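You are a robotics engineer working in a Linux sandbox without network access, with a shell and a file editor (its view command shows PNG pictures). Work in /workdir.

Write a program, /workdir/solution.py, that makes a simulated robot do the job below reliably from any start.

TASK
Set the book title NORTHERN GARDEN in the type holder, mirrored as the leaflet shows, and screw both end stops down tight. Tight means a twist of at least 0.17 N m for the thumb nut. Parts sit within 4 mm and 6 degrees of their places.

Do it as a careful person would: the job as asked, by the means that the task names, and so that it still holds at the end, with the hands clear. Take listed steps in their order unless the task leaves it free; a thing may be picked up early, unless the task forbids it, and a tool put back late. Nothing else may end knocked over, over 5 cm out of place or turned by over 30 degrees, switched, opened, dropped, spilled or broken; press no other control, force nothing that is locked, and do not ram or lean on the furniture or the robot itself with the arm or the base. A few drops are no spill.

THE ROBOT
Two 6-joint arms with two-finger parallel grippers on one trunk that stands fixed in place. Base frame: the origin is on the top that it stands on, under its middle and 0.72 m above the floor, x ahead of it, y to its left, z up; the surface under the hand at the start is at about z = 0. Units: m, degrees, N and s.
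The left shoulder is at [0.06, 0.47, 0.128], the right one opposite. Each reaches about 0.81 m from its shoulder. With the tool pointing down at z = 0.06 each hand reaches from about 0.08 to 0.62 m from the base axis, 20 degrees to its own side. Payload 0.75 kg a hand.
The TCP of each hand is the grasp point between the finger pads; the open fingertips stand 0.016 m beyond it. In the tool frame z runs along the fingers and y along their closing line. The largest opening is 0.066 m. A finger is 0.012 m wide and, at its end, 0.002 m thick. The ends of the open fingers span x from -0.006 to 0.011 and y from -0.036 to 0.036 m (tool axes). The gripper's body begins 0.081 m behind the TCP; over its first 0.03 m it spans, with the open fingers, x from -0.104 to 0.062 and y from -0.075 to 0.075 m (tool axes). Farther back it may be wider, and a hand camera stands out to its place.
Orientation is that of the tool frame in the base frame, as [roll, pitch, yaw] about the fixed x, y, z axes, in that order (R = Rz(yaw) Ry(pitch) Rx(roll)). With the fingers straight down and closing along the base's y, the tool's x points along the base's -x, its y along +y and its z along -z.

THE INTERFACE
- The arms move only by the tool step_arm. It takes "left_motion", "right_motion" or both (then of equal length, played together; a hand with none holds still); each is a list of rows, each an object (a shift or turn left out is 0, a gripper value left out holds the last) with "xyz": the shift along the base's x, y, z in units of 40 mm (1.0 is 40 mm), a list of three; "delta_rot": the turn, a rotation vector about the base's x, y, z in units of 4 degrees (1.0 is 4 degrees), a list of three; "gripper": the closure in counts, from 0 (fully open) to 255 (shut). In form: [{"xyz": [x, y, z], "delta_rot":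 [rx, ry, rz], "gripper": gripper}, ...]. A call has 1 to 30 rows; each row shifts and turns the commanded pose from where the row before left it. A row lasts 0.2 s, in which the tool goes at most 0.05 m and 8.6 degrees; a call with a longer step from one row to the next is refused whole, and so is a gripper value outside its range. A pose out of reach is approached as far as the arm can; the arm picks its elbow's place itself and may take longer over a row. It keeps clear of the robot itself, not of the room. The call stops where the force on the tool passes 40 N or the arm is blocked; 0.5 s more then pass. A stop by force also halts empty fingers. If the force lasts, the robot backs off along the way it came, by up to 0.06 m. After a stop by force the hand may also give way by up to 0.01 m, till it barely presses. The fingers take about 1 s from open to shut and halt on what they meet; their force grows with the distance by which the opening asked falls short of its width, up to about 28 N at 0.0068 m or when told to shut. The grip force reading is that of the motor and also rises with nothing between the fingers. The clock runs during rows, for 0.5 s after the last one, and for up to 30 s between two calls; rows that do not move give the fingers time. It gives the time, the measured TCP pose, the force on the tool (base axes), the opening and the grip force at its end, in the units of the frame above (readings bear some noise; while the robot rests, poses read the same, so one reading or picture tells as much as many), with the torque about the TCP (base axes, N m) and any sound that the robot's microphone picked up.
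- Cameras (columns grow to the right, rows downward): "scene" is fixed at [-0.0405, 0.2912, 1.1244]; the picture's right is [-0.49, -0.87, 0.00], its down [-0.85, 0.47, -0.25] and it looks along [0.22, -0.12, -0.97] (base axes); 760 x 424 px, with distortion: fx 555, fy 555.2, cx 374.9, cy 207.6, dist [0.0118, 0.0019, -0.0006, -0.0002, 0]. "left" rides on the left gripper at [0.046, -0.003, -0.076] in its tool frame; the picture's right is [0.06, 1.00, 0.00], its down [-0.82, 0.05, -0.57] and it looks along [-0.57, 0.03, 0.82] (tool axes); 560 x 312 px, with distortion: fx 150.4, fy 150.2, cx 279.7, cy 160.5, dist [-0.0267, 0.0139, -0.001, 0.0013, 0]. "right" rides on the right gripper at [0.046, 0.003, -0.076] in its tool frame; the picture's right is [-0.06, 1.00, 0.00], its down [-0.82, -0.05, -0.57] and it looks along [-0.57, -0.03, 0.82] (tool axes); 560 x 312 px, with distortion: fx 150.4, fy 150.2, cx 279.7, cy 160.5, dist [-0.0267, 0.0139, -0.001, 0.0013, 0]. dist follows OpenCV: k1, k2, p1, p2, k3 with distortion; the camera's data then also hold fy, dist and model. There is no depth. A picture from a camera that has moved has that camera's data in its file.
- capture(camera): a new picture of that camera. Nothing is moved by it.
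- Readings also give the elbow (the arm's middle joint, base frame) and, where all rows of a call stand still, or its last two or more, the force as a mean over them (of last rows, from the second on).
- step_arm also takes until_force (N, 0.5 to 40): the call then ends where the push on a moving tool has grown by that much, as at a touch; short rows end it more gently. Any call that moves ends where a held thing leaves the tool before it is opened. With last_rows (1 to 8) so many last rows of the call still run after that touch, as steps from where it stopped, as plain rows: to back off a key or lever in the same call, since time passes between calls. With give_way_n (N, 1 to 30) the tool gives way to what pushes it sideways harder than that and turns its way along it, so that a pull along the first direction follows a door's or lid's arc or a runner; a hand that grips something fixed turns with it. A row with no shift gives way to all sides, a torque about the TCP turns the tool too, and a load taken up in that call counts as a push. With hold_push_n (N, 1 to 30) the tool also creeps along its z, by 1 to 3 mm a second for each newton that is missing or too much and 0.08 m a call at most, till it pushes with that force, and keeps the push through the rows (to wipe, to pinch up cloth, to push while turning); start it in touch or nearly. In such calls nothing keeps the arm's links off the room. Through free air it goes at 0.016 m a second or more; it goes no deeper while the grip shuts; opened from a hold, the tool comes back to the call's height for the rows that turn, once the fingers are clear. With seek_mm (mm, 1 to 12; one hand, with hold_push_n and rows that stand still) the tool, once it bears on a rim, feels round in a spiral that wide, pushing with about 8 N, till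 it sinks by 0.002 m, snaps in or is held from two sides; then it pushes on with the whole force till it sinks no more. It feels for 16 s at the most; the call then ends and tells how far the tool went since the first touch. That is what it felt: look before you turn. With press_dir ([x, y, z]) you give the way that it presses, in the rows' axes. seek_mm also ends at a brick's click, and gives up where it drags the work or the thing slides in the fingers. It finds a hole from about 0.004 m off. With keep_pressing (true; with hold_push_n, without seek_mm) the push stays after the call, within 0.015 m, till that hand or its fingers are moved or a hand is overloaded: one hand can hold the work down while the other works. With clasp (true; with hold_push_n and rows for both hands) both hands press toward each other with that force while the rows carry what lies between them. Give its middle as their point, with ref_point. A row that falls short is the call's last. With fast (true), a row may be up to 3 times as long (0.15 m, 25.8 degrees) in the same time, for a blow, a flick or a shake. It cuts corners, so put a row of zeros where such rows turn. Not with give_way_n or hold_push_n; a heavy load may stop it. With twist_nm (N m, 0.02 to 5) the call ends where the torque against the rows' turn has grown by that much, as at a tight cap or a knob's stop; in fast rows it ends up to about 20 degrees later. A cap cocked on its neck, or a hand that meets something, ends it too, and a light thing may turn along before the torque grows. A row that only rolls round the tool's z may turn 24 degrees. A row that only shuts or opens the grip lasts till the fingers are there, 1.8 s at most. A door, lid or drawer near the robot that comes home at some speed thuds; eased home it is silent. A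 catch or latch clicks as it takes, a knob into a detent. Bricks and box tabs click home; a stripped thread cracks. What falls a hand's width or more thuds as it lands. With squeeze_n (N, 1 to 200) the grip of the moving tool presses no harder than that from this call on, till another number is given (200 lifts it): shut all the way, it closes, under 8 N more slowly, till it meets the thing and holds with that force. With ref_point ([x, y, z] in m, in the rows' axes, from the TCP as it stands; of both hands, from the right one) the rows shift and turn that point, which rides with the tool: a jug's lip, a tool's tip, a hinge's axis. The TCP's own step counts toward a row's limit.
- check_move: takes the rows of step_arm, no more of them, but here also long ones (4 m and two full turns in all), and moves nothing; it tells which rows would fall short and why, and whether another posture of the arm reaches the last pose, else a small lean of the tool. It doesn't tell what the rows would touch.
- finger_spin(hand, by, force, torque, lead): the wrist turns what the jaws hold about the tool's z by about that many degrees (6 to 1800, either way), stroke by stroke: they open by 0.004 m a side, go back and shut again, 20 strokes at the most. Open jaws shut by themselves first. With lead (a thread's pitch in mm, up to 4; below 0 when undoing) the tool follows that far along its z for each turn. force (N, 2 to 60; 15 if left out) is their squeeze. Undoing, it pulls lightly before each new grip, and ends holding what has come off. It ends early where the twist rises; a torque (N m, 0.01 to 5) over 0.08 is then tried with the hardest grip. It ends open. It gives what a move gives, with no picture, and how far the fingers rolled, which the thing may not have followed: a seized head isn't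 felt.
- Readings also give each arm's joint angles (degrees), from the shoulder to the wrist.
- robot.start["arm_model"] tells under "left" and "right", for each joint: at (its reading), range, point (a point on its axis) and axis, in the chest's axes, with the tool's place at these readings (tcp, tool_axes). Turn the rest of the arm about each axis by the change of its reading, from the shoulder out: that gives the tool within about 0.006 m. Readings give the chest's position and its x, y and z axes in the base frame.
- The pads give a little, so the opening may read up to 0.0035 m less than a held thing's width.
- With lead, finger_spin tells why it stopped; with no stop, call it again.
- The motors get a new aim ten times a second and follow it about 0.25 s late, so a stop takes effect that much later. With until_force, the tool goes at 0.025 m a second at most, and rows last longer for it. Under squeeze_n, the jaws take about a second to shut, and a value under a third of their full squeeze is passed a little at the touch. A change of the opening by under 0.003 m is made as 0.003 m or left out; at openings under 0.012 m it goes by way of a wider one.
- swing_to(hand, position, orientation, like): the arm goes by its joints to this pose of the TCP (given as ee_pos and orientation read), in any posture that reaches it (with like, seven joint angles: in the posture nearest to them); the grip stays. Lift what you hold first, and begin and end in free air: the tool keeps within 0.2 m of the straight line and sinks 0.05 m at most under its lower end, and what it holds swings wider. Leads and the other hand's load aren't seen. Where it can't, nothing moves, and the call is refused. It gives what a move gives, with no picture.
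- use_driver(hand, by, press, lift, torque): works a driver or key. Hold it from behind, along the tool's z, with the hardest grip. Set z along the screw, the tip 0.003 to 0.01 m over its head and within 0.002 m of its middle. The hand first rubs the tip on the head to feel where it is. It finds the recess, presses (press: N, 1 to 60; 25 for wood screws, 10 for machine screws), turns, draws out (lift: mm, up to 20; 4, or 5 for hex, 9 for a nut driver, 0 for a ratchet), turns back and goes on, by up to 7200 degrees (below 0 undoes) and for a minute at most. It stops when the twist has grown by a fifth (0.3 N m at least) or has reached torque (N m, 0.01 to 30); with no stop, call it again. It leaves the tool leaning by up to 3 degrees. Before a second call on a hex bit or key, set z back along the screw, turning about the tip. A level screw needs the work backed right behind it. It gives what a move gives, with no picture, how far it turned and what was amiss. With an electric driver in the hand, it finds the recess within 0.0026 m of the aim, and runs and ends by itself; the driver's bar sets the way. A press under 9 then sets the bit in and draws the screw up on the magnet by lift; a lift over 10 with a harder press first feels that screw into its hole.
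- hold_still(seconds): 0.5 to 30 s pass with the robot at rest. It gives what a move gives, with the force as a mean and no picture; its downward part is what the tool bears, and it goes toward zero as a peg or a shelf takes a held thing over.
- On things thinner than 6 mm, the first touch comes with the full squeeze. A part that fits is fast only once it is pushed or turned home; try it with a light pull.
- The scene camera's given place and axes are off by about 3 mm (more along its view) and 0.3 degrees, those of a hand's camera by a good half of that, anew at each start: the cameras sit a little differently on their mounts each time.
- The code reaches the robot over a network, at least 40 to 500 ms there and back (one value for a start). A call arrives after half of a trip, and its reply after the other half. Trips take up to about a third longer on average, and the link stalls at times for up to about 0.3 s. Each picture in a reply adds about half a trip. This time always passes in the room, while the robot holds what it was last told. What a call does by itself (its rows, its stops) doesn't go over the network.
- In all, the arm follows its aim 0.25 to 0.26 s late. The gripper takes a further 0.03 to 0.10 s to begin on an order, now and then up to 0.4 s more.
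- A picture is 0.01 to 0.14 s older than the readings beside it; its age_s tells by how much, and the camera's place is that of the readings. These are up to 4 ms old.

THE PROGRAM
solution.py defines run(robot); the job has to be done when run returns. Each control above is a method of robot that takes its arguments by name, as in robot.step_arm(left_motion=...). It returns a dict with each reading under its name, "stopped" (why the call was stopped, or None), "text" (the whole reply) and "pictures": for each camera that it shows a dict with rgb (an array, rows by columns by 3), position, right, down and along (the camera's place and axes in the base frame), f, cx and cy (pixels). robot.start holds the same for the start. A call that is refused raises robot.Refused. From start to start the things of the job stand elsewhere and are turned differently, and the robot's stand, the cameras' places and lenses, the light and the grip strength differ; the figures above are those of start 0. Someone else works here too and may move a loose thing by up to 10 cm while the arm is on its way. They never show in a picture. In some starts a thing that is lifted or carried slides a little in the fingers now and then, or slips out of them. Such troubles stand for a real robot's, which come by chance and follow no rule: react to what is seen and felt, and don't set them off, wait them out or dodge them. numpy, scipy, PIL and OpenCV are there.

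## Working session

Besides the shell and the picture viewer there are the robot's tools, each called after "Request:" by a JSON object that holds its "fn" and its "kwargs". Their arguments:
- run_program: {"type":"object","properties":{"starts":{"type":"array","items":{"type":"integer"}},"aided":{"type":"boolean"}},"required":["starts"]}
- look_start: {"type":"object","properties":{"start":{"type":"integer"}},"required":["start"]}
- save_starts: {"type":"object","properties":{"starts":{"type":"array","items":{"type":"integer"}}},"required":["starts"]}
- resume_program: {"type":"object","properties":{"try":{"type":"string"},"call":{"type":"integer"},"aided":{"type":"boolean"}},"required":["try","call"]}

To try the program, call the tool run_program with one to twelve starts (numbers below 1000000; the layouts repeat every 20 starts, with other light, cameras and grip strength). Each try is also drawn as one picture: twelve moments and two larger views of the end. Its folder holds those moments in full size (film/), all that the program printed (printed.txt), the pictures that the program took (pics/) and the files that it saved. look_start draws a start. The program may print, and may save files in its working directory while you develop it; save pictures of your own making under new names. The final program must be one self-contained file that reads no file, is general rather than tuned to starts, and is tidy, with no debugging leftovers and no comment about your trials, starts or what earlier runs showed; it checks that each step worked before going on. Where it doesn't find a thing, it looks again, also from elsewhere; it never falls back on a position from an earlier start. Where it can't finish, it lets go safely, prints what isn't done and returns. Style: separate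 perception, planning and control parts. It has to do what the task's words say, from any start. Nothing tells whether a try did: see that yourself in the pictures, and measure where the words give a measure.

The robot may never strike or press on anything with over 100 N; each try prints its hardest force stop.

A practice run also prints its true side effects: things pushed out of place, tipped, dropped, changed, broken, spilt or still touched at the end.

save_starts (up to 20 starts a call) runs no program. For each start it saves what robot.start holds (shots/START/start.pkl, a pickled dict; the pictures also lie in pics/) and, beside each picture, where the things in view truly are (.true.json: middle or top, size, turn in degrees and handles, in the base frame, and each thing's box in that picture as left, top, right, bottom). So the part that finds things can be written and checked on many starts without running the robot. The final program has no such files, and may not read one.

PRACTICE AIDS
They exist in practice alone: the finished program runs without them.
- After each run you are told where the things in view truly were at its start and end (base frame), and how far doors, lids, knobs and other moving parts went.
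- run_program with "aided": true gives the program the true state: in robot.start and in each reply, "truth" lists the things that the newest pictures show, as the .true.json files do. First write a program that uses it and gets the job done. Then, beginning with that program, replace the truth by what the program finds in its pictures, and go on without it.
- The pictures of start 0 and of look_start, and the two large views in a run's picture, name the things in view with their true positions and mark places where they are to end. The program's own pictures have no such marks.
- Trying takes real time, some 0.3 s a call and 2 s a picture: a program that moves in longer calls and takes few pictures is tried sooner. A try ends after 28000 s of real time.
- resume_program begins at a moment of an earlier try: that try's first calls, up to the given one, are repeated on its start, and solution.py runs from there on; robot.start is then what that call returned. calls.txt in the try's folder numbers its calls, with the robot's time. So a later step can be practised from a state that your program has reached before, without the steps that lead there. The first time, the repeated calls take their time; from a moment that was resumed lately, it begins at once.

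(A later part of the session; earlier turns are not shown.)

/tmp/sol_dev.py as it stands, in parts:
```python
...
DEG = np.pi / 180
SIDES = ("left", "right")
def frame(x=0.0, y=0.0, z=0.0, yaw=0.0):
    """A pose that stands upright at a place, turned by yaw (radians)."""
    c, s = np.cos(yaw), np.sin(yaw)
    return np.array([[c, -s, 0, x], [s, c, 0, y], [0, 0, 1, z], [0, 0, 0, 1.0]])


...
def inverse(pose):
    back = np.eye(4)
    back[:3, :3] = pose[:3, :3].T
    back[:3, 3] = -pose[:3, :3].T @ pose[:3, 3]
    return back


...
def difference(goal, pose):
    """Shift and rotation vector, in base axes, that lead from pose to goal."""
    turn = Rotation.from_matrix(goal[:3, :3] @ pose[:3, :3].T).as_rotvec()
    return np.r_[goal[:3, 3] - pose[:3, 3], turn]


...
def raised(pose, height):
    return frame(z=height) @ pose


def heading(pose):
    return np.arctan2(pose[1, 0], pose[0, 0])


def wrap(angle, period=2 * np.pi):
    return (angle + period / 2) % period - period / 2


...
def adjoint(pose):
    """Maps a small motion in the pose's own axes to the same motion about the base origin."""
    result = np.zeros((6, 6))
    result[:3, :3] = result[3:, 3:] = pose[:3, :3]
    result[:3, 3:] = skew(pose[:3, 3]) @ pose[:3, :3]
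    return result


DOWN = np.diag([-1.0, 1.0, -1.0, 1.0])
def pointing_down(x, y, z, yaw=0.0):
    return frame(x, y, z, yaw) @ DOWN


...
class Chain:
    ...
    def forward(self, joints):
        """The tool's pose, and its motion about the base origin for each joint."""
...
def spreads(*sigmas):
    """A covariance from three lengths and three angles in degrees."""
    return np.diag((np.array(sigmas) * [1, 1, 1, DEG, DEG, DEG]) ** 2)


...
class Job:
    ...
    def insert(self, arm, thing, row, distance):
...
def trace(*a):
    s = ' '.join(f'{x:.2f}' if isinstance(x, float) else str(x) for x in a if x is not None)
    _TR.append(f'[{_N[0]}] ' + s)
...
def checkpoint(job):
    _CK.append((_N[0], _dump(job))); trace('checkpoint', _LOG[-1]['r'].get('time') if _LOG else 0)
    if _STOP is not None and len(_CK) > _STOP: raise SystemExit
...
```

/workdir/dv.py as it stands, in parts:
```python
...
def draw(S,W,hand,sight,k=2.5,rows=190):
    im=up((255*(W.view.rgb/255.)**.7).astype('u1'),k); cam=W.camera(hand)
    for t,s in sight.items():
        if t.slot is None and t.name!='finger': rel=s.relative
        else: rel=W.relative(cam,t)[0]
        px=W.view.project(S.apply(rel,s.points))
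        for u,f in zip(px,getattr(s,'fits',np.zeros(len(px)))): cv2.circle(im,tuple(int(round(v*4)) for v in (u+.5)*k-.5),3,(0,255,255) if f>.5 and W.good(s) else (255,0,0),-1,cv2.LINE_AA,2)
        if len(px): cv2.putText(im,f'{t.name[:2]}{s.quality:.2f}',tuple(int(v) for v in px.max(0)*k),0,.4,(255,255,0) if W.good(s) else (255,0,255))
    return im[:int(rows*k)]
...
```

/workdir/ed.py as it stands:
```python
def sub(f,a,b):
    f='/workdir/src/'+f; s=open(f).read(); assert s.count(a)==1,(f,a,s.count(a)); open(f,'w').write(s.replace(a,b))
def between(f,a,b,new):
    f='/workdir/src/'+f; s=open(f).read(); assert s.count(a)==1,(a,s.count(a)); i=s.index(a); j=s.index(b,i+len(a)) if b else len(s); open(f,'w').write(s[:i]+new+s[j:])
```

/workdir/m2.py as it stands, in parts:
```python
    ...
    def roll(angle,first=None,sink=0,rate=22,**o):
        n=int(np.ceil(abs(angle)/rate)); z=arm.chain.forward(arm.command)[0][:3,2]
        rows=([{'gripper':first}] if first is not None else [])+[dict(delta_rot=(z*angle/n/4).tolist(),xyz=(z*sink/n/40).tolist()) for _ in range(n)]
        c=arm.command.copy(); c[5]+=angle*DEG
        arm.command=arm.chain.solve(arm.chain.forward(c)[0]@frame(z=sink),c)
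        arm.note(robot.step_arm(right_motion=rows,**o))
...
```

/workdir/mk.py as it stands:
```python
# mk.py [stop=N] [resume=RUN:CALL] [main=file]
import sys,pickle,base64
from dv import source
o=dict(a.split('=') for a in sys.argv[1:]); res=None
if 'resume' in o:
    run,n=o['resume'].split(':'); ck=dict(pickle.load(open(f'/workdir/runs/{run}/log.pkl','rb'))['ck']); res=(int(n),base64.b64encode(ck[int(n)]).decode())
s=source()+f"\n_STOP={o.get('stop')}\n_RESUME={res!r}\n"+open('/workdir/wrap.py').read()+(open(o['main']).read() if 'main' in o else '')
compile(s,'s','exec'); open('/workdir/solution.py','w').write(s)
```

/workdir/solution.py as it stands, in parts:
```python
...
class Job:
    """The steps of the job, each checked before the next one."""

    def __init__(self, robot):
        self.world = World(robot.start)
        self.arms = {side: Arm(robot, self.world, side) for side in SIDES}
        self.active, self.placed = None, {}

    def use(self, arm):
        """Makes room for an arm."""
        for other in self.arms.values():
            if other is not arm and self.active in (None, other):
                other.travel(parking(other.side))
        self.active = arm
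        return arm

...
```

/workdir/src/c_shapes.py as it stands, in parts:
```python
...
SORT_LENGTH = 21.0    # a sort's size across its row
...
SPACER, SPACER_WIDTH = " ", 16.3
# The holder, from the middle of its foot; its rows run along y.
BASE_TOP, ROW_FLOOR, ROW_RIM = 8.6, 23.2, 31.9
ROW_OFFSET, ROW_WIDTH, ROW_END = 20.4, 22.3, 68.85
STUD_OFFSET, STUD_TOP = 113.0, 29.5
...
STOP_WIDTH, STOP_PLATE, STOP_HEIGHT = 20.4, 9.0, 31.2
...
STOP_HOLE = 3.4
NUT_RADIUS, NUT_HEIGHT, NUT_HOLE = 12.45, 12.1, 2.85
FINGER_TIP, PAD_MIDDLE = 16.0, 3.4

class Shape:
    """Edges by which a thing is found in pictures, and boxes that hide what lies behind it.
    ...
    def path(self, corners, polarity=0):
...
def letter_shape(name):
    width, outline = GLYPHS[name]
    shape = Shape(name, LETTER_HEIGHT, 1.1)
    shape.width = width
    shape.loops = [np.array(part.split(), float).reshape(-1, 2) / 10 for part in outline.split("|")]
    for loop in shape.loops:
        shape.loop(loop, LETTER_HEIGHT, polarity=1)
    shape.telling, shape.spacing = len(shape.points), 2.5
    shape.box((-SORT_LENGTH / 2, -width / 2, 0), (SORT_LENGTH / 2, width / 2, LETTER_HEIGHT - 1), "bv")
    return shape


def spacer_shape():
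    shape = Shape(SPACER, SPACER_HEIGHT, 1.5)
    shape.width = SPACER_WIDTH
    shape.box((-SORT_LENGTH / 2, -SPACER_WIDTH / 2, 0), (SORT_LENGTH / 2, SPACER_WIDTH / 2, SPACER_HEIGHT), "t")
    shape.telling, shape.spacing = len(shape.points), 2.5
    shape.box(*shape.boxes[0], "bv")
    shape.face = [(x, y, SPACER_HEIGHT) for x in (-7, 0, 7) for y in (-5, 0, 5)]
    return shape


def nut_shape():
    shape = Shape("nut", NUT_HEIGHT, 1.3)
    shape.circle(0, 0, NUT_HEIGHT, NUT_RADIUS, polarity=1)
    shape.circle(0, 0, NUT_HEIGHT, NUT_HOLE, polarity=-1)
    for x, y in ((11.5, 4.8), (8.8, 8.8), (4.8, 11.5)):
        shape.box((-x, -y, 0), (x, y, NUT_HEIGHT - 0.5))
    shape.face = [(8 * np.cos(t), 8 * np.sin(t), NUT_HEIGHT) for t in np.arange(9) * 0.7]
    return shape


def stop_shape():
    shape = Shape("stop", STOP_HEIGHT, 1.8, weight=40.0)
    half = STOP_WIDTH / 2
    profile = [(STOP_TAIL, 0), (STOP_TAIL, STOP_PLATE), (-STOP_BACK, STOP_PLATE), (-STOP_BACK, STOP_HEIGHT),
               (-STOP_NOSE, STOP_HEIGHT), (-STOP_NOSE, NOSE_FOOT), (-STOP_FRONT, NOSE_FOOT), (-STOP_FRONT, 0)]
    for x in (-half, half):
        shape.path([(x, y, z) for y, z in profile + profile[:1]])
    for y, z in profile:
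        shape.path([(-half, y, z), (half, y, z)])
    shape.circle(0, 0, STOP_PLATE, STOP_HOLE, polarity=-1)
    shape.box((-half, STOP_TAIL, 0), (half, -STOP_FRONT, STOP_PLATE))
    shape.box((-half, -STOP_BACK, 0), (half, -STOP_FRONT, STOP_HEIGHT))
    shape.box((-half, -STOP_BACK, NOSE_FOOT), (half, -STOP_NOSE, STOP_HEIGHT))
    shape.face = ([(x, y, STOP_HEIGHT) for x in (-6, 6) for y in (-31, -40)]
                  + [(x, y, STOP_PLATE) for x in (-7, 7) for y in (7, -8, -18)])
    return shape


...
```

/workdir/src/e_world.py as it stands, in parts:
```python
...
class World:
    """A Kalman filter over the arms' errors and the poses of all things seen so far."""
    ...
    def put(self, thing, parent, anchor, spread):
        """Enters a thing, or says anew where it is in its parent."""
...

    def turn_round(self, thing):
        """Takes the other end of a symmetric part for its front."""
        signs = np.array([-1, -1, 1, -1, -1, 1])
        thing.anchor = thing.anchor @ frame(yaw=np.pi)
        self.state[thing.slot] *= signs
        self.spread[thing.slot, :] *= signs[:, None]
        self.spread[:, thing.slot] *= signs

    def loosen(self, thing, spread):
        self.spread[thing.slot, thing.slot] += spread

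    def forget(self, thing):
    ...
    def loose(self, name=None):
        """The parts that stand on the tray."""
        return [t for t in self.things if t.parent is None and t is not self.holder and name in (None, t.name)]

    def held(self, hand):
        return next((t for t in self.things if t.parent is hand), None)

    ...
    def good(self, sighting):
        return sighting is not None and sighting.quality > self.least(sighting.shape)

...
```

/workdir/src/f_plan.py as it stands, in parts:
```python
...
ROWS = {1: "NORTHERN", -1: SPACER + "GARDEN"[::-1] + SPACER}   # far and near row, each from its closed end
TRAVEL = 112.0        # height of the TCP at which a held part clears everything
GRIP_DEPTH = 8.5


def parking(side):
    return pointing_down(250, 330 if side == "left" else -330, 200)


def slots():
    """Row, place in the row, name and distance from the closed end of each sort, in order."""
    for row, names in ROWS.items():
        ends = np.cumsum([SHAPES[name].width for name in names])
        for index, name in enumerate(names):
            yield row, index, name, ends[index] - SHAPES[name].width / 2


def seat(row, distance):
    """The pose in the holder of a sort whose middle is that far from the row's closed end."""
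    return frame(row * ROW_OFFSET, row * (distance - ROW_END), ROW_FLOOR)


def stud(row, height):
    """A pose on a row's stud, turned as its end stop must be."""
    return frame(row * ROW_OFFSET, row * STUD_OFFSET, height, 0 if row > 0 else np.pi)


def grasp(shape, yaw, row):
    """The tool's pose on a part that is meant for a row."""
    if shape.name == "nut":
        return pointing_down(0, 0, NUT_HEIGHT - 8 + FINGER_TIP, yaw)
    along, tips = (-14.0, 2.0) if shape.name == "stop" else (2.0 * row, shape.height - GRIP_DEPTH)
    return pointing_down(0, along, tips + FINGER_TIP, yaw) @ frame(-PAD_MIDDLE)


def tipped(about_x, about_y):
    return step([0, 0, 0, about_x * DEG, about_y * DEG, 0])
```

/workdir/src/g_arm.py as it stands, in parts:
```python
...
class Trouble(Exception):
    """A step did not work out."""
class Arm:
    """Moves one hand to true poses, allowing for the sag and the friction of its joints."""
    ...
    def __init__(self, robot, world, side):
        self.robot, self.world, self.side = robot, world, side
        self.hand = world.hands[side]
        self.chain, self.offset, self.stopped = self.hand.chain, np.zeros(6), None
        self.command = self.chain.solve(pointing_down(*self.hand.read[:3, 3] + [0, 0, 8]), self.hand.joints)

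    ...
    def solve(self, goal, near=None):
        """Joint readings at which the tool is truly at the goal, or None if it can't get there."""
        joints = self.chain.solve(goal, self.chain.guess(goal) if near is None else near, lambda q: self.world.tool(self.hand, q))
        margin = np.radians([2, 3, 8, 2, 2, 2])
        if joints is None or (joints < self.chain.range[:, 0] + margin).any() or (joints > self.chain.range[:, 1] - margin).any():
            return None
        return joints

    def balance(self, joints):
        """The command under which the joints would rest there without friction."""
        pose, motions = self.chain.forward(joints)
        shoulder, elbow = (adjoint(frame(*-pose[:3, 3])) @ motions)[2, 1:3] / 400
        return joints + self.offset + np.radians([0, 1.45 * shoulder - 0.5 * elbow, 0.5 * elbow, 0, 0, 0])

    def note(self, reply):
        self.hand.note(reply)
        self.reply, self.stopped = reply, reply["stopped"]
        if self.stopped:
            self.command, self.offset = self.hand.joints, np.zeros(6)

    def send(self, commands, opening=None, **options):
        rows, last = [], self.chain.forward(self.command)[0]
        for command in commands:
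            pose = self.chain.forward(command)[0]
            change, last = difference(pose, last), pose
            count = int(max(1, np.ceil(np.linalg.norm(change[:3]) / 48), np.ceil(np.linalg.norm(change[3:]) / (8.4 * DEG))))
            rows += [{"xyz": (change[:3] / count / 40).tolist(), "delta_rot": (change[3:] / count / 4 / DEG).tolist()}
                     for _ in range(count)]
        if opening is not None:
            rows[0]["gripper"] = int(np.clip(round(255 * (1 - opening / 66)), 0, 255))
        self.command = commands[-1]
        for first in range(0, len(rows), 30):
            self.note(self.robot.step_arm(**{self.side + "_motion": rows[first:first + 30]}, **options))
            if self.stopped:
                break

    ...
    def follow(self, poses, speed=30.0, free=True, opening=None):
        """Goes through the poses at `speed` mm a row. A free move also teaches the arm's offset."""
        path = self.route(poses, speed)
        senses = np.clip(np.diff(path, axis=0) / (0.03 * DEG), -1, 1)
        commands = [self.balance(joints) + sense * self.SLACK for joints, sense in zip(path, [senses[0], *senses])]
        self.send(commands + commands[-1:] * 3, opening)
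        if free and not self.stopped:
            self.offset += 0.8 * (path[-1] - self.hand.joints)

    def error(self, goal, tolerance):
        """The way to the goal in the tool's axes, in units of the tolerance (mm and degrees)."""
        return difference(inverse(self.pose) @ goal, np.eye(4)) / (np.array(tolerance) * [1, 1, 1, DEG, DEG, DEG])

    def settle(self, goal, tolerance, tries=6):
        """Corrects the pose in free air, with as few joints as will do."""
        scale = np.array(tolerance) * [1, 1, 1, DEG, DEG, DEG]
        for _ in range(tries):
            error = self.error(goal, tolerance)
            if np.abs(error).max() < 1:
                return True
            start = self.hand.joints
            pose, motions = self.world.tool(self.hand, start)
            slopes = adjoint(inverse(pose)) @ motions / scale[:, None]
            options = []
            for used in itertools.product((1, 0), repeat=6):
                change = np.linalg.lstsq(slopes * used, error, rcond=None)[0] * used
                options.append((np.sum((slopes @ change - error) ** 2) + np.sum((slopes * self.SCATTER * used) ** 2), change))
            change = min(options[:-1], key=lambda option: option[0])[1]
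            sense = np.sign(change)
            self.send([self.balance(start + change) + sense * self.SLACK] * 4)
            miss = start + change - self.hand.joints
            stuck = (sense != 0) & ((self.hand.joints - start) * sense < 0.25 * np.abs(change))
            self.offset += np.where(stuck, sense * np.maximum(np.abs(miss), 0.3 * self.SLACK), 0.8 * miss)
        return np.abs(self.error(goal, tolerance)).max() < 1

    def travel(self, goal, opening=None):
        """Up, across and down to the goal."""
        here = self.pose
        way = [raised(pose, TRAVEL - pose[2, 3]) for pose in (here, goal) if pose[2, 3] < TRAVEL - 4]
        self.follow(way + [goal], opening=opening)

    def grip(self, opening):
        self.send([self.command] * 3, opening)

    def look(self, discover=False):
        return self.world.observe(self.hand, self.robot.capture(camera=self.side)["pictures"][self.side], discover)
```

```bash
cd /workdir && d=$(ls -d runs/* | tail -1); echo $d; grep -v checkp $d/trace.txt
```

```text
runs/016_start2
[122] 0 [-1.4 -0.2  9.8] t[-2.4 -0.1] q30.0 j-1.8 F[-2.9 -4.9  3.4] T0.03 w23.2 
[126] 1 [-1.5 -0.4  9.7] t[-2.6  0.5] q35.4 j-1.9 F[-2.3  0.4  9. ] T0.10 w23.5 
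[129] 2 [-0.   0.7 10.6] t[-2.3  0.3] q35.6 j-1.8 F[-0.1 -2.8 -0.3] T0.08 w23.2 
[131] nut [ -20.6 -113.    19.5] 0.81 holder [216.8  14.3] -0.43
[133] 3 [-0.6  0.2 10.3] t[-2.3  0.6] q35.0 j-2.0 F[1.6 1.7 6.6] T0.06 w23.8 
[136] 4 [-0.7 -0.1  9.3] t[-2.6  0.7] q35.1 j-2.1 F[-1.6 -0.5  5. ] T0.09 w23.5 
[142] 5 [0.4 0.7 9.7] t[-2.4  0.9] q35.6 j-2.2 F[ 1.2 -3.2 -0.3] T0.07 w23.2 
[145] 6 [-0.9  0.2  9.4] t[-2.6  0.6] q35.5 j-2.1 F[1.2 1.6 1.2] T0.08 w23.8 
[147] nut [ -20.6 -112.9   18.4] 0.84 holder [216.9  14.3] -0.40
[149] 7 [1.  1.3 8.9] t[-2.5  0.7] q34.9 j-2.6 F[1.3 0.1 4.8] T0.12 w23.5 
[152] 8 [-0.3  0.7  9.8] t[-3.3 -0.1] q35.0 j-2.3 F[ 0.2 -0.8 -0.5] T0.06 w23.2 
[156] 9 [-2.1  0.5  8.6] t[-2.  -0.3] q-20.4 j0.0 F[-0.5 -0.1 -0.9] T-0.12 w24.0 stopped in row 8 (right hand): the torque grew by the amount asked; the commanded pose is now the measured one
[156] on: [0.0, -0.0002, 0.128]
chest axes: [[1.0, 0.0, 0.0], [0.0, 1.0, 0.0], [0.0, 0.0, 1.0]]
stopped in row 8 (right hand): the torque grew by the amount asked; the commanded pose is now the measured one
[157] [-2.2  0.5  8.5] t[-1.7 -0.4] q-18.6 j-0.7 F[-0.5  1.1  0.1] T0.10 w24.0  []
[158] [-2.2  0.5  8.5] t[-1.6 -0.4] q-16.1 j-0.7 F[ 0.9 -0.6 -1. ] T0.17 w24.0  []
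[159] [-2.3  0.6  8.5] t[-1.7 -0.5] q-14.1 j-1.2 F[ 1.2 -0.6 -0.2] T0.15 w24.0  []
[160] [-2.2  0.7  8.5] t[-1.5 -0.5] q-10.8 j-0.4 F[0.2 1.1 1.7] T0.20 w23.8  []
[161] [-2.2  0.7  8.5] t[-1.4 -0.5] q-8.9 j-1.0 F[-0.7 -3.   1. ] T0.26 w23.8  []
[162] [-2.2  0.6  8.5] t[-1.5 -0.5] q-6.7 j-1.3 F[-2.  -1.6 -0.1] T0.29 w23.8  []
[163] [-2.2  0.7  8.5] t[-1.4 -0.5] q-4.2 j-1.3 F[-1.3 -1.1  0. ] T0.23 w23.8  []
[164] [-2.2  0.8  8.5] t[-1.4 -0.5] q-1.5 j-1.1 F[-0.6 -0.3  0.8] T0.18 w23.8  []
[165] [-2.2  0.8  8.5] t[-1.3 -0.6] q1.8 j-0.3 F[-1.7 -0.1  1.4] T0.11 w23.5  []
[166] [-2.3  0.7  8.5] t[-1.3 -0.6] q3.8 j-0.8 F[-2.5 -3.2  1.2] T0.15 w23.2  []
[167] [-2.3  0.7  8.5] t[-1.2 -0.7] q6.5 j-0.6 F[ 0.  -1.   0.5] T0.20 w23.2  []
[168] [-2.3  0.7  8.5] t[-1.3 -0.6] q8.6 j-1.0 F[-0.2 -0.6 -0.1] T0.27 w23.2  []
[169] [-2.3  0.7  8.5] t[-1.2 -0.7] q10.9 j-1.2 F[-1.4 -0.8  0.7] T0.31 w23.2  []
[170] [-2.2  0.8  8.5] t[-1.2 -0.6] q13.4 j-1.2 F[-1.  -0.1  0.5] T0.37 w23.2  []
[171] [-2.3  0.7  8.5] t[-1.1 -0.7] q15.9 j-1.2 F[-1.5 -0.9  0. ] T0.41 w23.2  []
[172] [-2.5  0.3  8.7] t[-1.1 -0.8] q18.1 j-1.5 F[-1.  -1.2  0.1] T0.41 w23.2  []
[173] [-2.7  0.1  8.7] t[-1.2 -0.9] q20.8 j-1.3 F[-3.2 -3.6  0.1] T0.45 w23.2  []
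[174] [-3.1 -0.2  8.6] t[-1.  -1.1] q23.7 j-0.9 F[-3.2 -4.4  2.1] T0.36 w23.5  []
[175] [-3.4 -0.5  8.7] t[-1.  -1.1] q26.0 j-1.1 F[-2.9 -4.1 -0.4] T0.42 w23.5  []
[176] [-3.7 -0.8  8.8] t[-1.1 -1.4] q28.9 j-0.7 F[-3.4 -5.8  0.5] T0.32 w23.8  []
[177] [-4.1 -0.8  8.8] t[-1.  -1.4] q31.3 j-0.8 F[-3.  -3.5  7.6] T0.37 w23.5  []
[178] [-4.6 -0.8  8.9] t[-1.1 -1.5] q34.6 j0.0 F[-4.9 -4.8  6.4] T0.22 w23.2  []
[178] ft_elbow: [0.0029, 0.509, 0.4259]
right_ee_pos: [0.1902, -0.0922, 0.0475]
right_orientation: [179.0, -0.3, -144.8]
right_ft_force: [-4.9, -4.8, 6.4]
right_ft_torque: [0.19, 0.07, 0.22]
right_grip_width: 0.0232
right_finger_force: 32.8
right_joint angles: [70.5, 16.1, 0.0, 104.6, 1.2, 59.1, 34.7]
right_elbow: [0.107, -0.338, 0.4001]
right joints allow a turn about the tool's z of: [140.0, -210.0]
chest position: [0.0, -0.0002, 0.128]
chest axes: [[1.0, 0.0, 0.0], [0.0, 1.0, 0.0], [0.0, 0.0, 1.0]]
[179] [-3.1 -0.6  8.6] t[-1.  -1.4] q35.5 j0.9 F[-0.5 -1.3  0.2] T0.00 w31.2 
[180] nut [ -20.5 -113.    18.2] 0.79 holder [216.3  14.2] -1.06
```

```bash
cd /workdir && python - <<'E'
from ed import *
sub('g_arm.py',"self.chain, self.offset, self.stopped = self.hand.chain, np.zeros(6), None","self.chain, self.stopped = self.hand.chain, None")
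sub('g_arm.py',"return joints + self.offset + np.radians","return joints + np.radians")
sub('g_arm.py',"self.command, self.offset = self.hand.joints, np.zeros(6)","self.command = self.hand.joints")
sub('g_arm.py',"self.offset += 0.8 * (path[-1] - self.hand.joints)","self.command = self.command - 0.8 * (path[-1] - self.hand.joints)")
sub('g_arm.py',"A free move also teaches the arm's offset.","Where a free move ends tells where the command lies.")
sub('g_arm.py',"self.offset += np.where(stuck, sense * np.maximum(np.abs(miss), 0.3 * self.SLACK), 0.8 * miss)","self.command = self.command - np.where(stuck, sense * np.maximum(np.abs(miss), 0.3 * self.SLACK), 0.8 * miss)")
sub('g_arm.py',"    def look(self, discover",'''    def roll(self, angle, rate, opening=None, sink=0.0, **options):
        """Sets the jaws, then turns the wrist clockwise by an angle at `rate` degrees a row."""
        count = int(np.ceil(abs(angle) / rate))
        axis = self.chain.forward(self.command)[0][:3, 2]
        rows = [] if opening is None else [{"gripper": self.counts(opening)}]
        rows += [{"xyz": (axis * sink / count / 40).tolist(), "delta_rot": (axis * angle / count / 4).tolist()}] * count
        turned = self.command + np.radians([0, 0, 0, 0, 0, angle])
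        self.command = self.chain.solve(self.chain.forward(turned)[0] @ frame(z=sink), turned)
        self.note(self.robot.step_arm(**{self.side + "_motion": rows}, **options))

    @staticmethod
    def counts(opening):
        return int(np.clip(round(255 * (1 - opening / 66)), 0, 255))

    def look(self, discover''')
sub('g_arm.py','rows[0]["gripper"] = int(np.clip(round(255 * (1 - opening / 66)), 0, 255))','rows[0]["gripper"] = self.counts(opening)')
between('e_world.py',"    def turn_round(","    def loosen(",'''    def turn(self, thing, angle):
        """Counts a symmetric part as turned by an angle under which it looks the same."""
        change = adjoint(frame(yaw=-angle))
        thing.anchor = thing.anchor @ frame(yaw=angle)
        self.state[thing.slot] = change @ self.state[thing.slot]
        self.spread[thing.slot, :] = change @ self.spread[thing.slot, :]
        self.spread[:, thing.slot] = self.spread[:, thing.slot] @ change.T

''')
sub('c_shapes.py',"BASE_TOP, ROW_FLOOR, ROW_RIM = 8.6, 23.2, 31.9","BASE_TOP, ROW_FLOOR, ROW_RIM = 8.6, 23.2, 31.9")
sub('c_shapes.py',"NUT_RADIUS, NUT_HEIGHT, NUT_HOLE = 12.45, 12.1, 2.85","NUT_RADIUS, NUT_HEIGHT, NUT_HOLE = 12.45, 12.1, 2.85\nTHREAD_TOP, PITCH = 24.6, 1.0")
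E
cat > src/h_job.py <<'E'


class Delivery:
    """A held part on its way to a place in the holder. Offsets are poses relative to that place."""

    def __init__(self, arm, thing, place):
        self.arm, self.world, self.thing, self.place = arm, arm.world, thing, place

    def tool(self, offset):
        return self.world.pose(self.world.holder) @ self.place @ offset @ self.world.pose(self.arm.hand, self.thing)

    @property
    def offset(self):
        return inverse(self.place) @ self.world.pose(self.thing, self.world.holder)

    def check_grip(self):
        if self.arm.hand.opening < self.thing.shape.grip - 4:
            self.world.forget(self.thing)
            raise Trouble("a part slipped out of the fingers")

    def look(self):
        self.check_grip()
        seen = self.arm.look()
        trace("  look", *(f"{t.name[:2]}{s.quality:.2f}" for t, s in seen.items() if t in (self.thing, self.world.holder)), self.world.pose(self.thing, self.arm.hand)[:3, 3])
        if not self.world.good(seen.get(self.world.holder)):
            self.world.holder.missed = 1
            raise Trouble("the holder is not where it was")
        if not self.world.good(seen.get(self.thing)):
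            raise Trouble("a part has shifted in the fingers")

    def bring(self, offset, height):
        """Carries the part to a safe height above the offset, and looks."""
        self.arm.travel(self.tool(raised(offset, height)))
        self.look()
        self.arm.settle(self.tool(raised(offset, height - 3)), (2, 2, 6, 1, 1, 1.5))

    def aim(self, offset, tolerance):
        """Takes the part to just above the place, looks, and corrects."""
        self.arm.follow([self.tool(raised(offset, 1.5))], speed=6)
        self.look()
        self.arm.settle(self.tool(offset), tolerance, tries=8)
        self.report("aimed")

    def push(self, *offsets, speed=2.0):
        """Moves through the offsets as far as the holder allows; gives the height reached."""
        self.arm.follow([self.tool(offset) for offset in offsets], speed, free=False)
        self.check_grip()
        self.world.loosen(self.world.holder, spreads(0.5, 0.5, 0, 0, 0, 0.25))
        self.world.loosen(self.thing, spreads(0.1, 0.3, 0.3, 1, 0.3, 0.3))
        self.report("pushed")
        return self.offset[2, 3]

    def lift(self, height):
        self.arm.follow([raised(self.arm.pose, height - self.offset[2, 3])], speed=5)

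    def release(self, anchor, spread):
        self.arm.follow([raised(self.arm.pose, 0.3)], free=False, opening=self.thing.shape.grip + 10)
        self.world.put(self.thing, self.world.holder, anchor, spread)

    def report(self, tag):
        trace(" ", tag, difference(self.offset, np.eye(4)) / [1, 1, 1, DEG, DEG, DEG], self.arm.hand.force, self.arm.stopped)


class Job:
    """The steps of the job, each checked before the next one."""

    def __init__(self, robot):
        self.world = World(robot.start)
        self.arms = {side: Arm(robot, self.world, side) for side in SIDES}
        self.active, self.placed, self.done = None, {}, set()

    def use(self, arm):
        """Makes room for an arm."""
        for other in self.arms.values():
            if other is not arm and self.active in (None, other):
                other.travel(parking(other.side))
        self.active = arm
        return arm

    # ------------------------------------------------------------------ finding

    def survey(self, until=lambda: False):
        for side in sorted(SIDES, key=lambda side: self.arms[side] is not self.active):
            arm = self.use(self.arms[side])
            for pose in viewpoints(side):
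                arm.travel(pose, opening=None if self.world.held(arm.hand) else 66)
                arm.look(discover=True)
                if until():
                    return

    def find_holder(self):
        def found():
            return self.world.holder is not None and not self.world.holder.missed

        if not found():
            self.survey(found)
        if not found():
            raise Trouble("the holder is not to be seen")

    def choose(self, name, place, row):
        """The part, arm and grasp that serve best to bring a part of that name to a place in the holder."""
        world, options = self.world, []
        goal = world.pose(world.holder) @ place
        for thing in world.loose(name):
            turn = wrap(heading(goal) - heading(world.pose(thing)))
            if name == "nut" or (name in SYMMETRIC and abs(turn) > 90 * DEG):
                world.turn(thing, turn if name == "nut" else np.pi)
            for arm, yaw in itertools.product(self.arms.values(), (90 * DEG, -90 * DEG)):
                hold = grasp(thing.shape, yaw, row)
                poses = [pose @ hold for pose in (world.pose(thing), goal)]
                joints = [arm.solve(raised(pose, height)) for pose in poses for height in (0, TRAVEL - pose[2, 3])]
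                if all(q is not None for q in joints):
                    reach = sum(np.linalg.norm(pose[:2, 3] - arm.chain.shoulder[:2]) for pose in poses)
                    cost = reach + 100 * abs(joints[2][5]) + 60 * (arm is not self.active)
                    options.append((cost, thing, arm, hold))
        return min(options, key=lambda option: option[0])[1:] if options else None

    # ------------------------------------------------------------------ taking

    def fetch(self, name, place, row):
        """Gives the delivery of a part of that name, which a hand then holds."""
        self.find_holder()
        for arm in self.arms.values():
            if self.world.held(arm.hand):
                return Delivery(self.use(arm), self.world.held(arm.hand), place)
        if not self.choose(name, place, row):
            self.survey(lambda: self.choose(name, place, row))
        choice = self.choose(name, place, row)
        if not choice:
            raise Trouble("the part is not to be found")
        thing, arm, hold = choice
        trace("---", name, arm.side, self.world.pose(thing)[:2, 3])
        self.pick(self.use(arm), thing, hold)
        return Delivery(arm, thing, place)

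    def pick(self, arm, thing, hold):
        world = self.world
        depth = thing.shape.height + FINGER_TIP - hold[2, 3]

        def look():
            name = thing.name
            if not world.good(arm.look(discover=True).get(thing)) or thing.name != name:
                if thing.name == name and thing.slot is not None:
                    world.forget(thing)
                raise Trouble("a part is not where it was")

        arm.travel(raised(world.pose(thing) @ hold, depth + 14), opening=thing.shape.grip + 16)
        look()
        if np.abs(arm.error(raised(world.pose(thing) @ hold, depth + 12), (2, 2, 7, 1, 1, 2))).max() > 1:
            arm.settle(raised(world.pose(thing) @ hold, depth + 9), (2, 2, 7, 1, 1, 2))
            look()
        arm.follow([world.pose(thing) @ hold], speed=6)
        arm.settle(world.pose(thing) @ hold, (1.0, 2, 1.2, 1, 1, 2), tries=3)
        trace("  grasp", arm.error(world.pose(thing) @ hold, [1] * 6))
        arm.grip(0)
        if abs(arm.hand.opening + 1 - thing.shape.grip) > 2:
            trace("width", arm.hand.opening)
            arm.grip(thing.shape.grip + 16)
            world.forget(thing)
            raise Trouble("the fingers did not get the part")
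        world.put(thing, arm.hand, world.pose(thing, arm.hand), spreads(1.5, 0.7, 0.7, 1.5, 1, 2))

    # ------------------------------------------------------------------ the steps

    def set_sort(self, row, index, name, distance):
        """Tips a sort into its row, lets the wall guide it, and slides it against the one before."""
        delivery = self.fetch(name, seat(row, distance), row)
        before = self.placed.get((row, index - 1))

        def at(across, gap, height, tilt=0):
            return frame(across, row * gap, height) @ tipped(0, -tilt)

        def clearance():
            return 3.5 + (row * (self.world.pose(before, self.world.holder)[1, 3] - before.anchor[1, 3]) if before else 0)

        delivery.bring(at(2.5, clearance(), 14, 8), 20)
        for side in (1, -1, 1, -1):
            delivery.aim(at(2.5 * side, clearance(), 14, 8 * side), (1.3, 1.2, 2, 1, 1, 0.8))
            gap = clearance() - 0.5
            if delivery.push(at(2.5 * side, gap, 5.5, 8 * side), at(-1.7 * side, gap, 4, 6 * side), at(-0.7 * side, gap, 1)) < 6:
                break
            delivery.lift(14)
        else:
            raise Trouble("a sort does not go into its row")
        delivery.look()
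        for extra in (0, 1, 2):
            if delivery.push(at(0, -1.5 - extra, 1), at(0, -1.5 - extra, -1.5 - extra)) < 2.2 and row * delivery.offset[1, 3] < 1.2:
                break
        delivery.release(delivery.place, spreads(0.4, 1.0, 0, 0, 0, 1))
        self.placed[row, index] = delivery.thing
        self.inspect(delivery, 25)

    def inspect(self, delivery, height):
        arm = delivery.arm
        arm.follow([raised(arm.pose, height)], speed=8)
        seen = arm.look()
        delivery.report("left")
        trace("  quality", seen[delivery.thing].quality if delivery.thing in seen else None, self.world.pose(self.world.holder)[:2, 3], heading(self.world.pose(self.world.holder)) / DEG)

    def fit_stop(self, row):
        """Drops a stop over its stud with the nose raised, then levels it against the row."""
        delivery = self.fetch("stop", stud(row, BASE_TOP), row)
        top = STUD_TOP - BASE_TOP

        def at(back, height, tilt=0, yaw=0):
            return frame(0, back, height, yaw * DEG) @ tipped(-tilt, 0)

        delivery.bring(at(0, top + 3, 4), 17)
        for back in (0.3, 0.3, 1, -0.5, 0.5):
            delivery.aim(at(back, top + 3, 4), (0.6, 0.5, 1.5, 1, 1, 0.5))
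            if delivery.push(at(back, top - 4, 4)) < top - 2.2 or delivery.push(at(1, top - 6, 4)) < top - 3:
                break
            delivery.lift(top + 3)
        else:
            raise Trouble("a stop does not go over its stud")
        delivery.look()
        for yaw in (0, 2, -2, 0):
            if delivery.push(at(1, min(delivery.offset[2, 3], top - 8), 3, yaw), at(1, 3, 1, -yaw)) < 6.5:
                break
        else:
            raise Trouble("a stop's nose does not go into the row")
        delivery.look()
        for extra in (0, 1.5):
            if delivery.push(at(0, 1), at(0, -1.5 - extra)) < 2:
                break
        delivery.release(delivery.place, spreads(0.6, 0.6, 0.3, 0, 0, 1.5))
        self.placed[row, "stop"] = delivery.thing
        self.inspect(delivery, 35)

    def start_nut(self, row):
        """Sets a nut on the thread of its stud and gives it its first turn."""
        delivery = self.fetch("nut", frame(*stud(row, THREAD_TOP)[:3, 3]), row)
        top = STUD_TOP - THREAD_TOP
        delivery.bring(frame(z=top + 2), 20)
        for x, y in ((0, 0), (0, 0), (0, 0.6), (0, -0.6), (0.6, 0), (-0.6, 0), (0, 0)):
            delivery.aim(frame(x, y, top + 2), (0.4, 0.4, 1.0, 1, 1, 4))
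            delivery.push(frame(x, y, top - 2.5), speed=1)
            if delivery.push(frame(x, y, max(delivery.offset[2, 3] - 4.5, -1.5)), speed=1) < 2:
                break
            delivery.lift(top + 2)
        else:
            raise Trouble("a nut does not go onto its stud")
        delivery.arm.roll(STROKE / 2, 8, twist_nm=0.15)
        delivery.release(delivery.place, spreads(0.3, 0.3, 2, 0, 0, 0))
        self.placed[row, "nut"] = delivery.thing

    def tighten(self, row):
        """Runs a nut down stroke by stroke, then turns it on until the twist is enough."""
        world, arm, nut = self.world, self.active, self.placed[row, "nut"]
        across = min((90 * DEG, -90 * DEG), key=lambda yaw: abs(wrap(heading(world.pose(arm.hand, world.holder) @ DOWN) - yaw)))
        seated = BASE_TOP + STOP_PLATE
        for stroke in range(60):
            turn = wrap(heading(world.pose(arm.hand, world.holder) @ DOWN) - across) / DEG - STROKE / 2
            arm.roll(turn, 22, opening=nut.shape.grip + 7)
            if stroke % 3 == 0:
                world.loosen(nut, spreads(0, 0, 0.8, 0, 0, 0))
                world.loosen(world.holder, spreads(1, 1, 0, 0, 0, 0.6))
                seen = arm.look()
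                trace("  nut", world.pose(nut, world.holder)[:3, 3], seen[nut].quality if nut in seen else None, seen[world.holder].quality if world.holder in seen else None, world.pose(world.holder)[:2, 3])
                height = world.pose(nut, world.holder)[2, 3]
            goal = world.pose(world.holder) @ frame(*stud(row, max(height, seated))[:3, 3]) @ grasp(nut.shape, across + STROKE / 2 * DEG, row)
            arm.settle(goal, (1, 1, 1.3, 1, 1, 6), tries=4)
            arm.roll(STROKE, 8, opening=0, sink=0.5, twist_nm=0.15)
            trace("   ", stroke, arm.error(goal, [1] * 6)[:5], arm.hand.force, arm.hand.torque[2], arm.hand.opening, arm.stopped and arm.stopped[30:70])
            height -= PITCH * STROKE / 360
            if arm.stopped and self.snug(arm) and height < seated + 1.5:
                arm.grip(nut.shape.grip + 7)
                arm.follow([raised(arm.pose, 35)], speed=8)
                return
        raise Trouble("a nut does not get tight")

    @staticmethod
    def snug(arm):
        """Turns on in small steps; tells whether the twist got to its mark."""
        for _ in range(12):
            arm.roll(3, 3)
            twist = [arm.hand.torque[2]]
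            if twist[0] > TWIST - 0.05:
                for _ in range(2):
                    arm.send([arm.command])
                    twist.append(arm.hand.torque[2])
            trace("    twist", *twist)
            if np.mean(twist) > TWIST:
                return True
        return False

    def steps(self):
        for row, index, name, distance in slots():
            yield f"sort {index + 1} of the {ROW_NAMES[row]} row", self.set_sort, (row, index, name, distance)
        for row in ROWS:
            yield f"the {ROW_NAMES[row]} row's end stop", self.fit_stop, (row,)
        for row in ROWS:
            yield f"setting on the {ROW_NAMES[row]} row's nut", self.start_nut, (row,)
            yield f"tightening the {ROW_NAMES[row]} row's nut", self.tighten, (row,)

    def run(self):
        if self.world.holder is None:
            self.survey()
        for title, action, arguments in self.steps():
            for attempt in range(4):
                if title not in self.done:
                    checkpoint(self)
                    try:
                        action(*arguments)
                        self.done.add(title)
                    except Trouble as trouble:
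                        trace("TROUBLE", title, trouble)
                        print("TROUBLE", title, trouble)
            if title not in self.done:
                print("Not done:", title)
                break
        for arm in self.arms.values():
            arm.travel(parking(arm.side))


def run(robot):
    Job(robot).run()
E
python - <<'E'
import sys; sys.path.insert(0,'/workdir')
from ed import *
sub('f_plan.py',"GRIP_DEPTH = 8.5\n",'''GRIP_DEPTH = 8.5
STROKE = 100.0        # degrees; the fingers stay clear of the stop's upright
TWIST = 0.28          # N m as read, which holds some friction of the wrist
ROW_NAMES = {1: "far", -1: "near"}
SYMMETRIC = "HNO" + SPACER


def viewpoints(side):
    sign = 1 if side == "left" else -1
    return [pointing_down(x, sign * y, 150) for x, y in ((350, 280), (270, 280), (190, 300), (190, 60), (270, 50), (350, 50))]
''')
sub('c_shapes.py',"    shape.width = width\n","    shape.width, shape.grip = width, SORT_LENGTH\n")
sub('c_shapes.py',"    shape.width = SPACER_WIDTH\n","    shape.width, shape.grip = SPACER_WIDTH, SORT_LENGTH\n")
sub('c_shapes.py',"""    shape = Shape("nut", NUT_HEIGHT, 1.3)\n""","""    shape = Shape("nut", NUT_HEIGHT, 1.3)\n    shape.grip = 2 * NUT_RADIUS - 0.4\n""")
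sub('c_shapes.py',"    half = STOP_WIDTH / 2\n","    shape.grip, half = STOP_WIDTH, STOP_WIDTH / 2\n")
E
python mk.py
```

```text
(no output)
```

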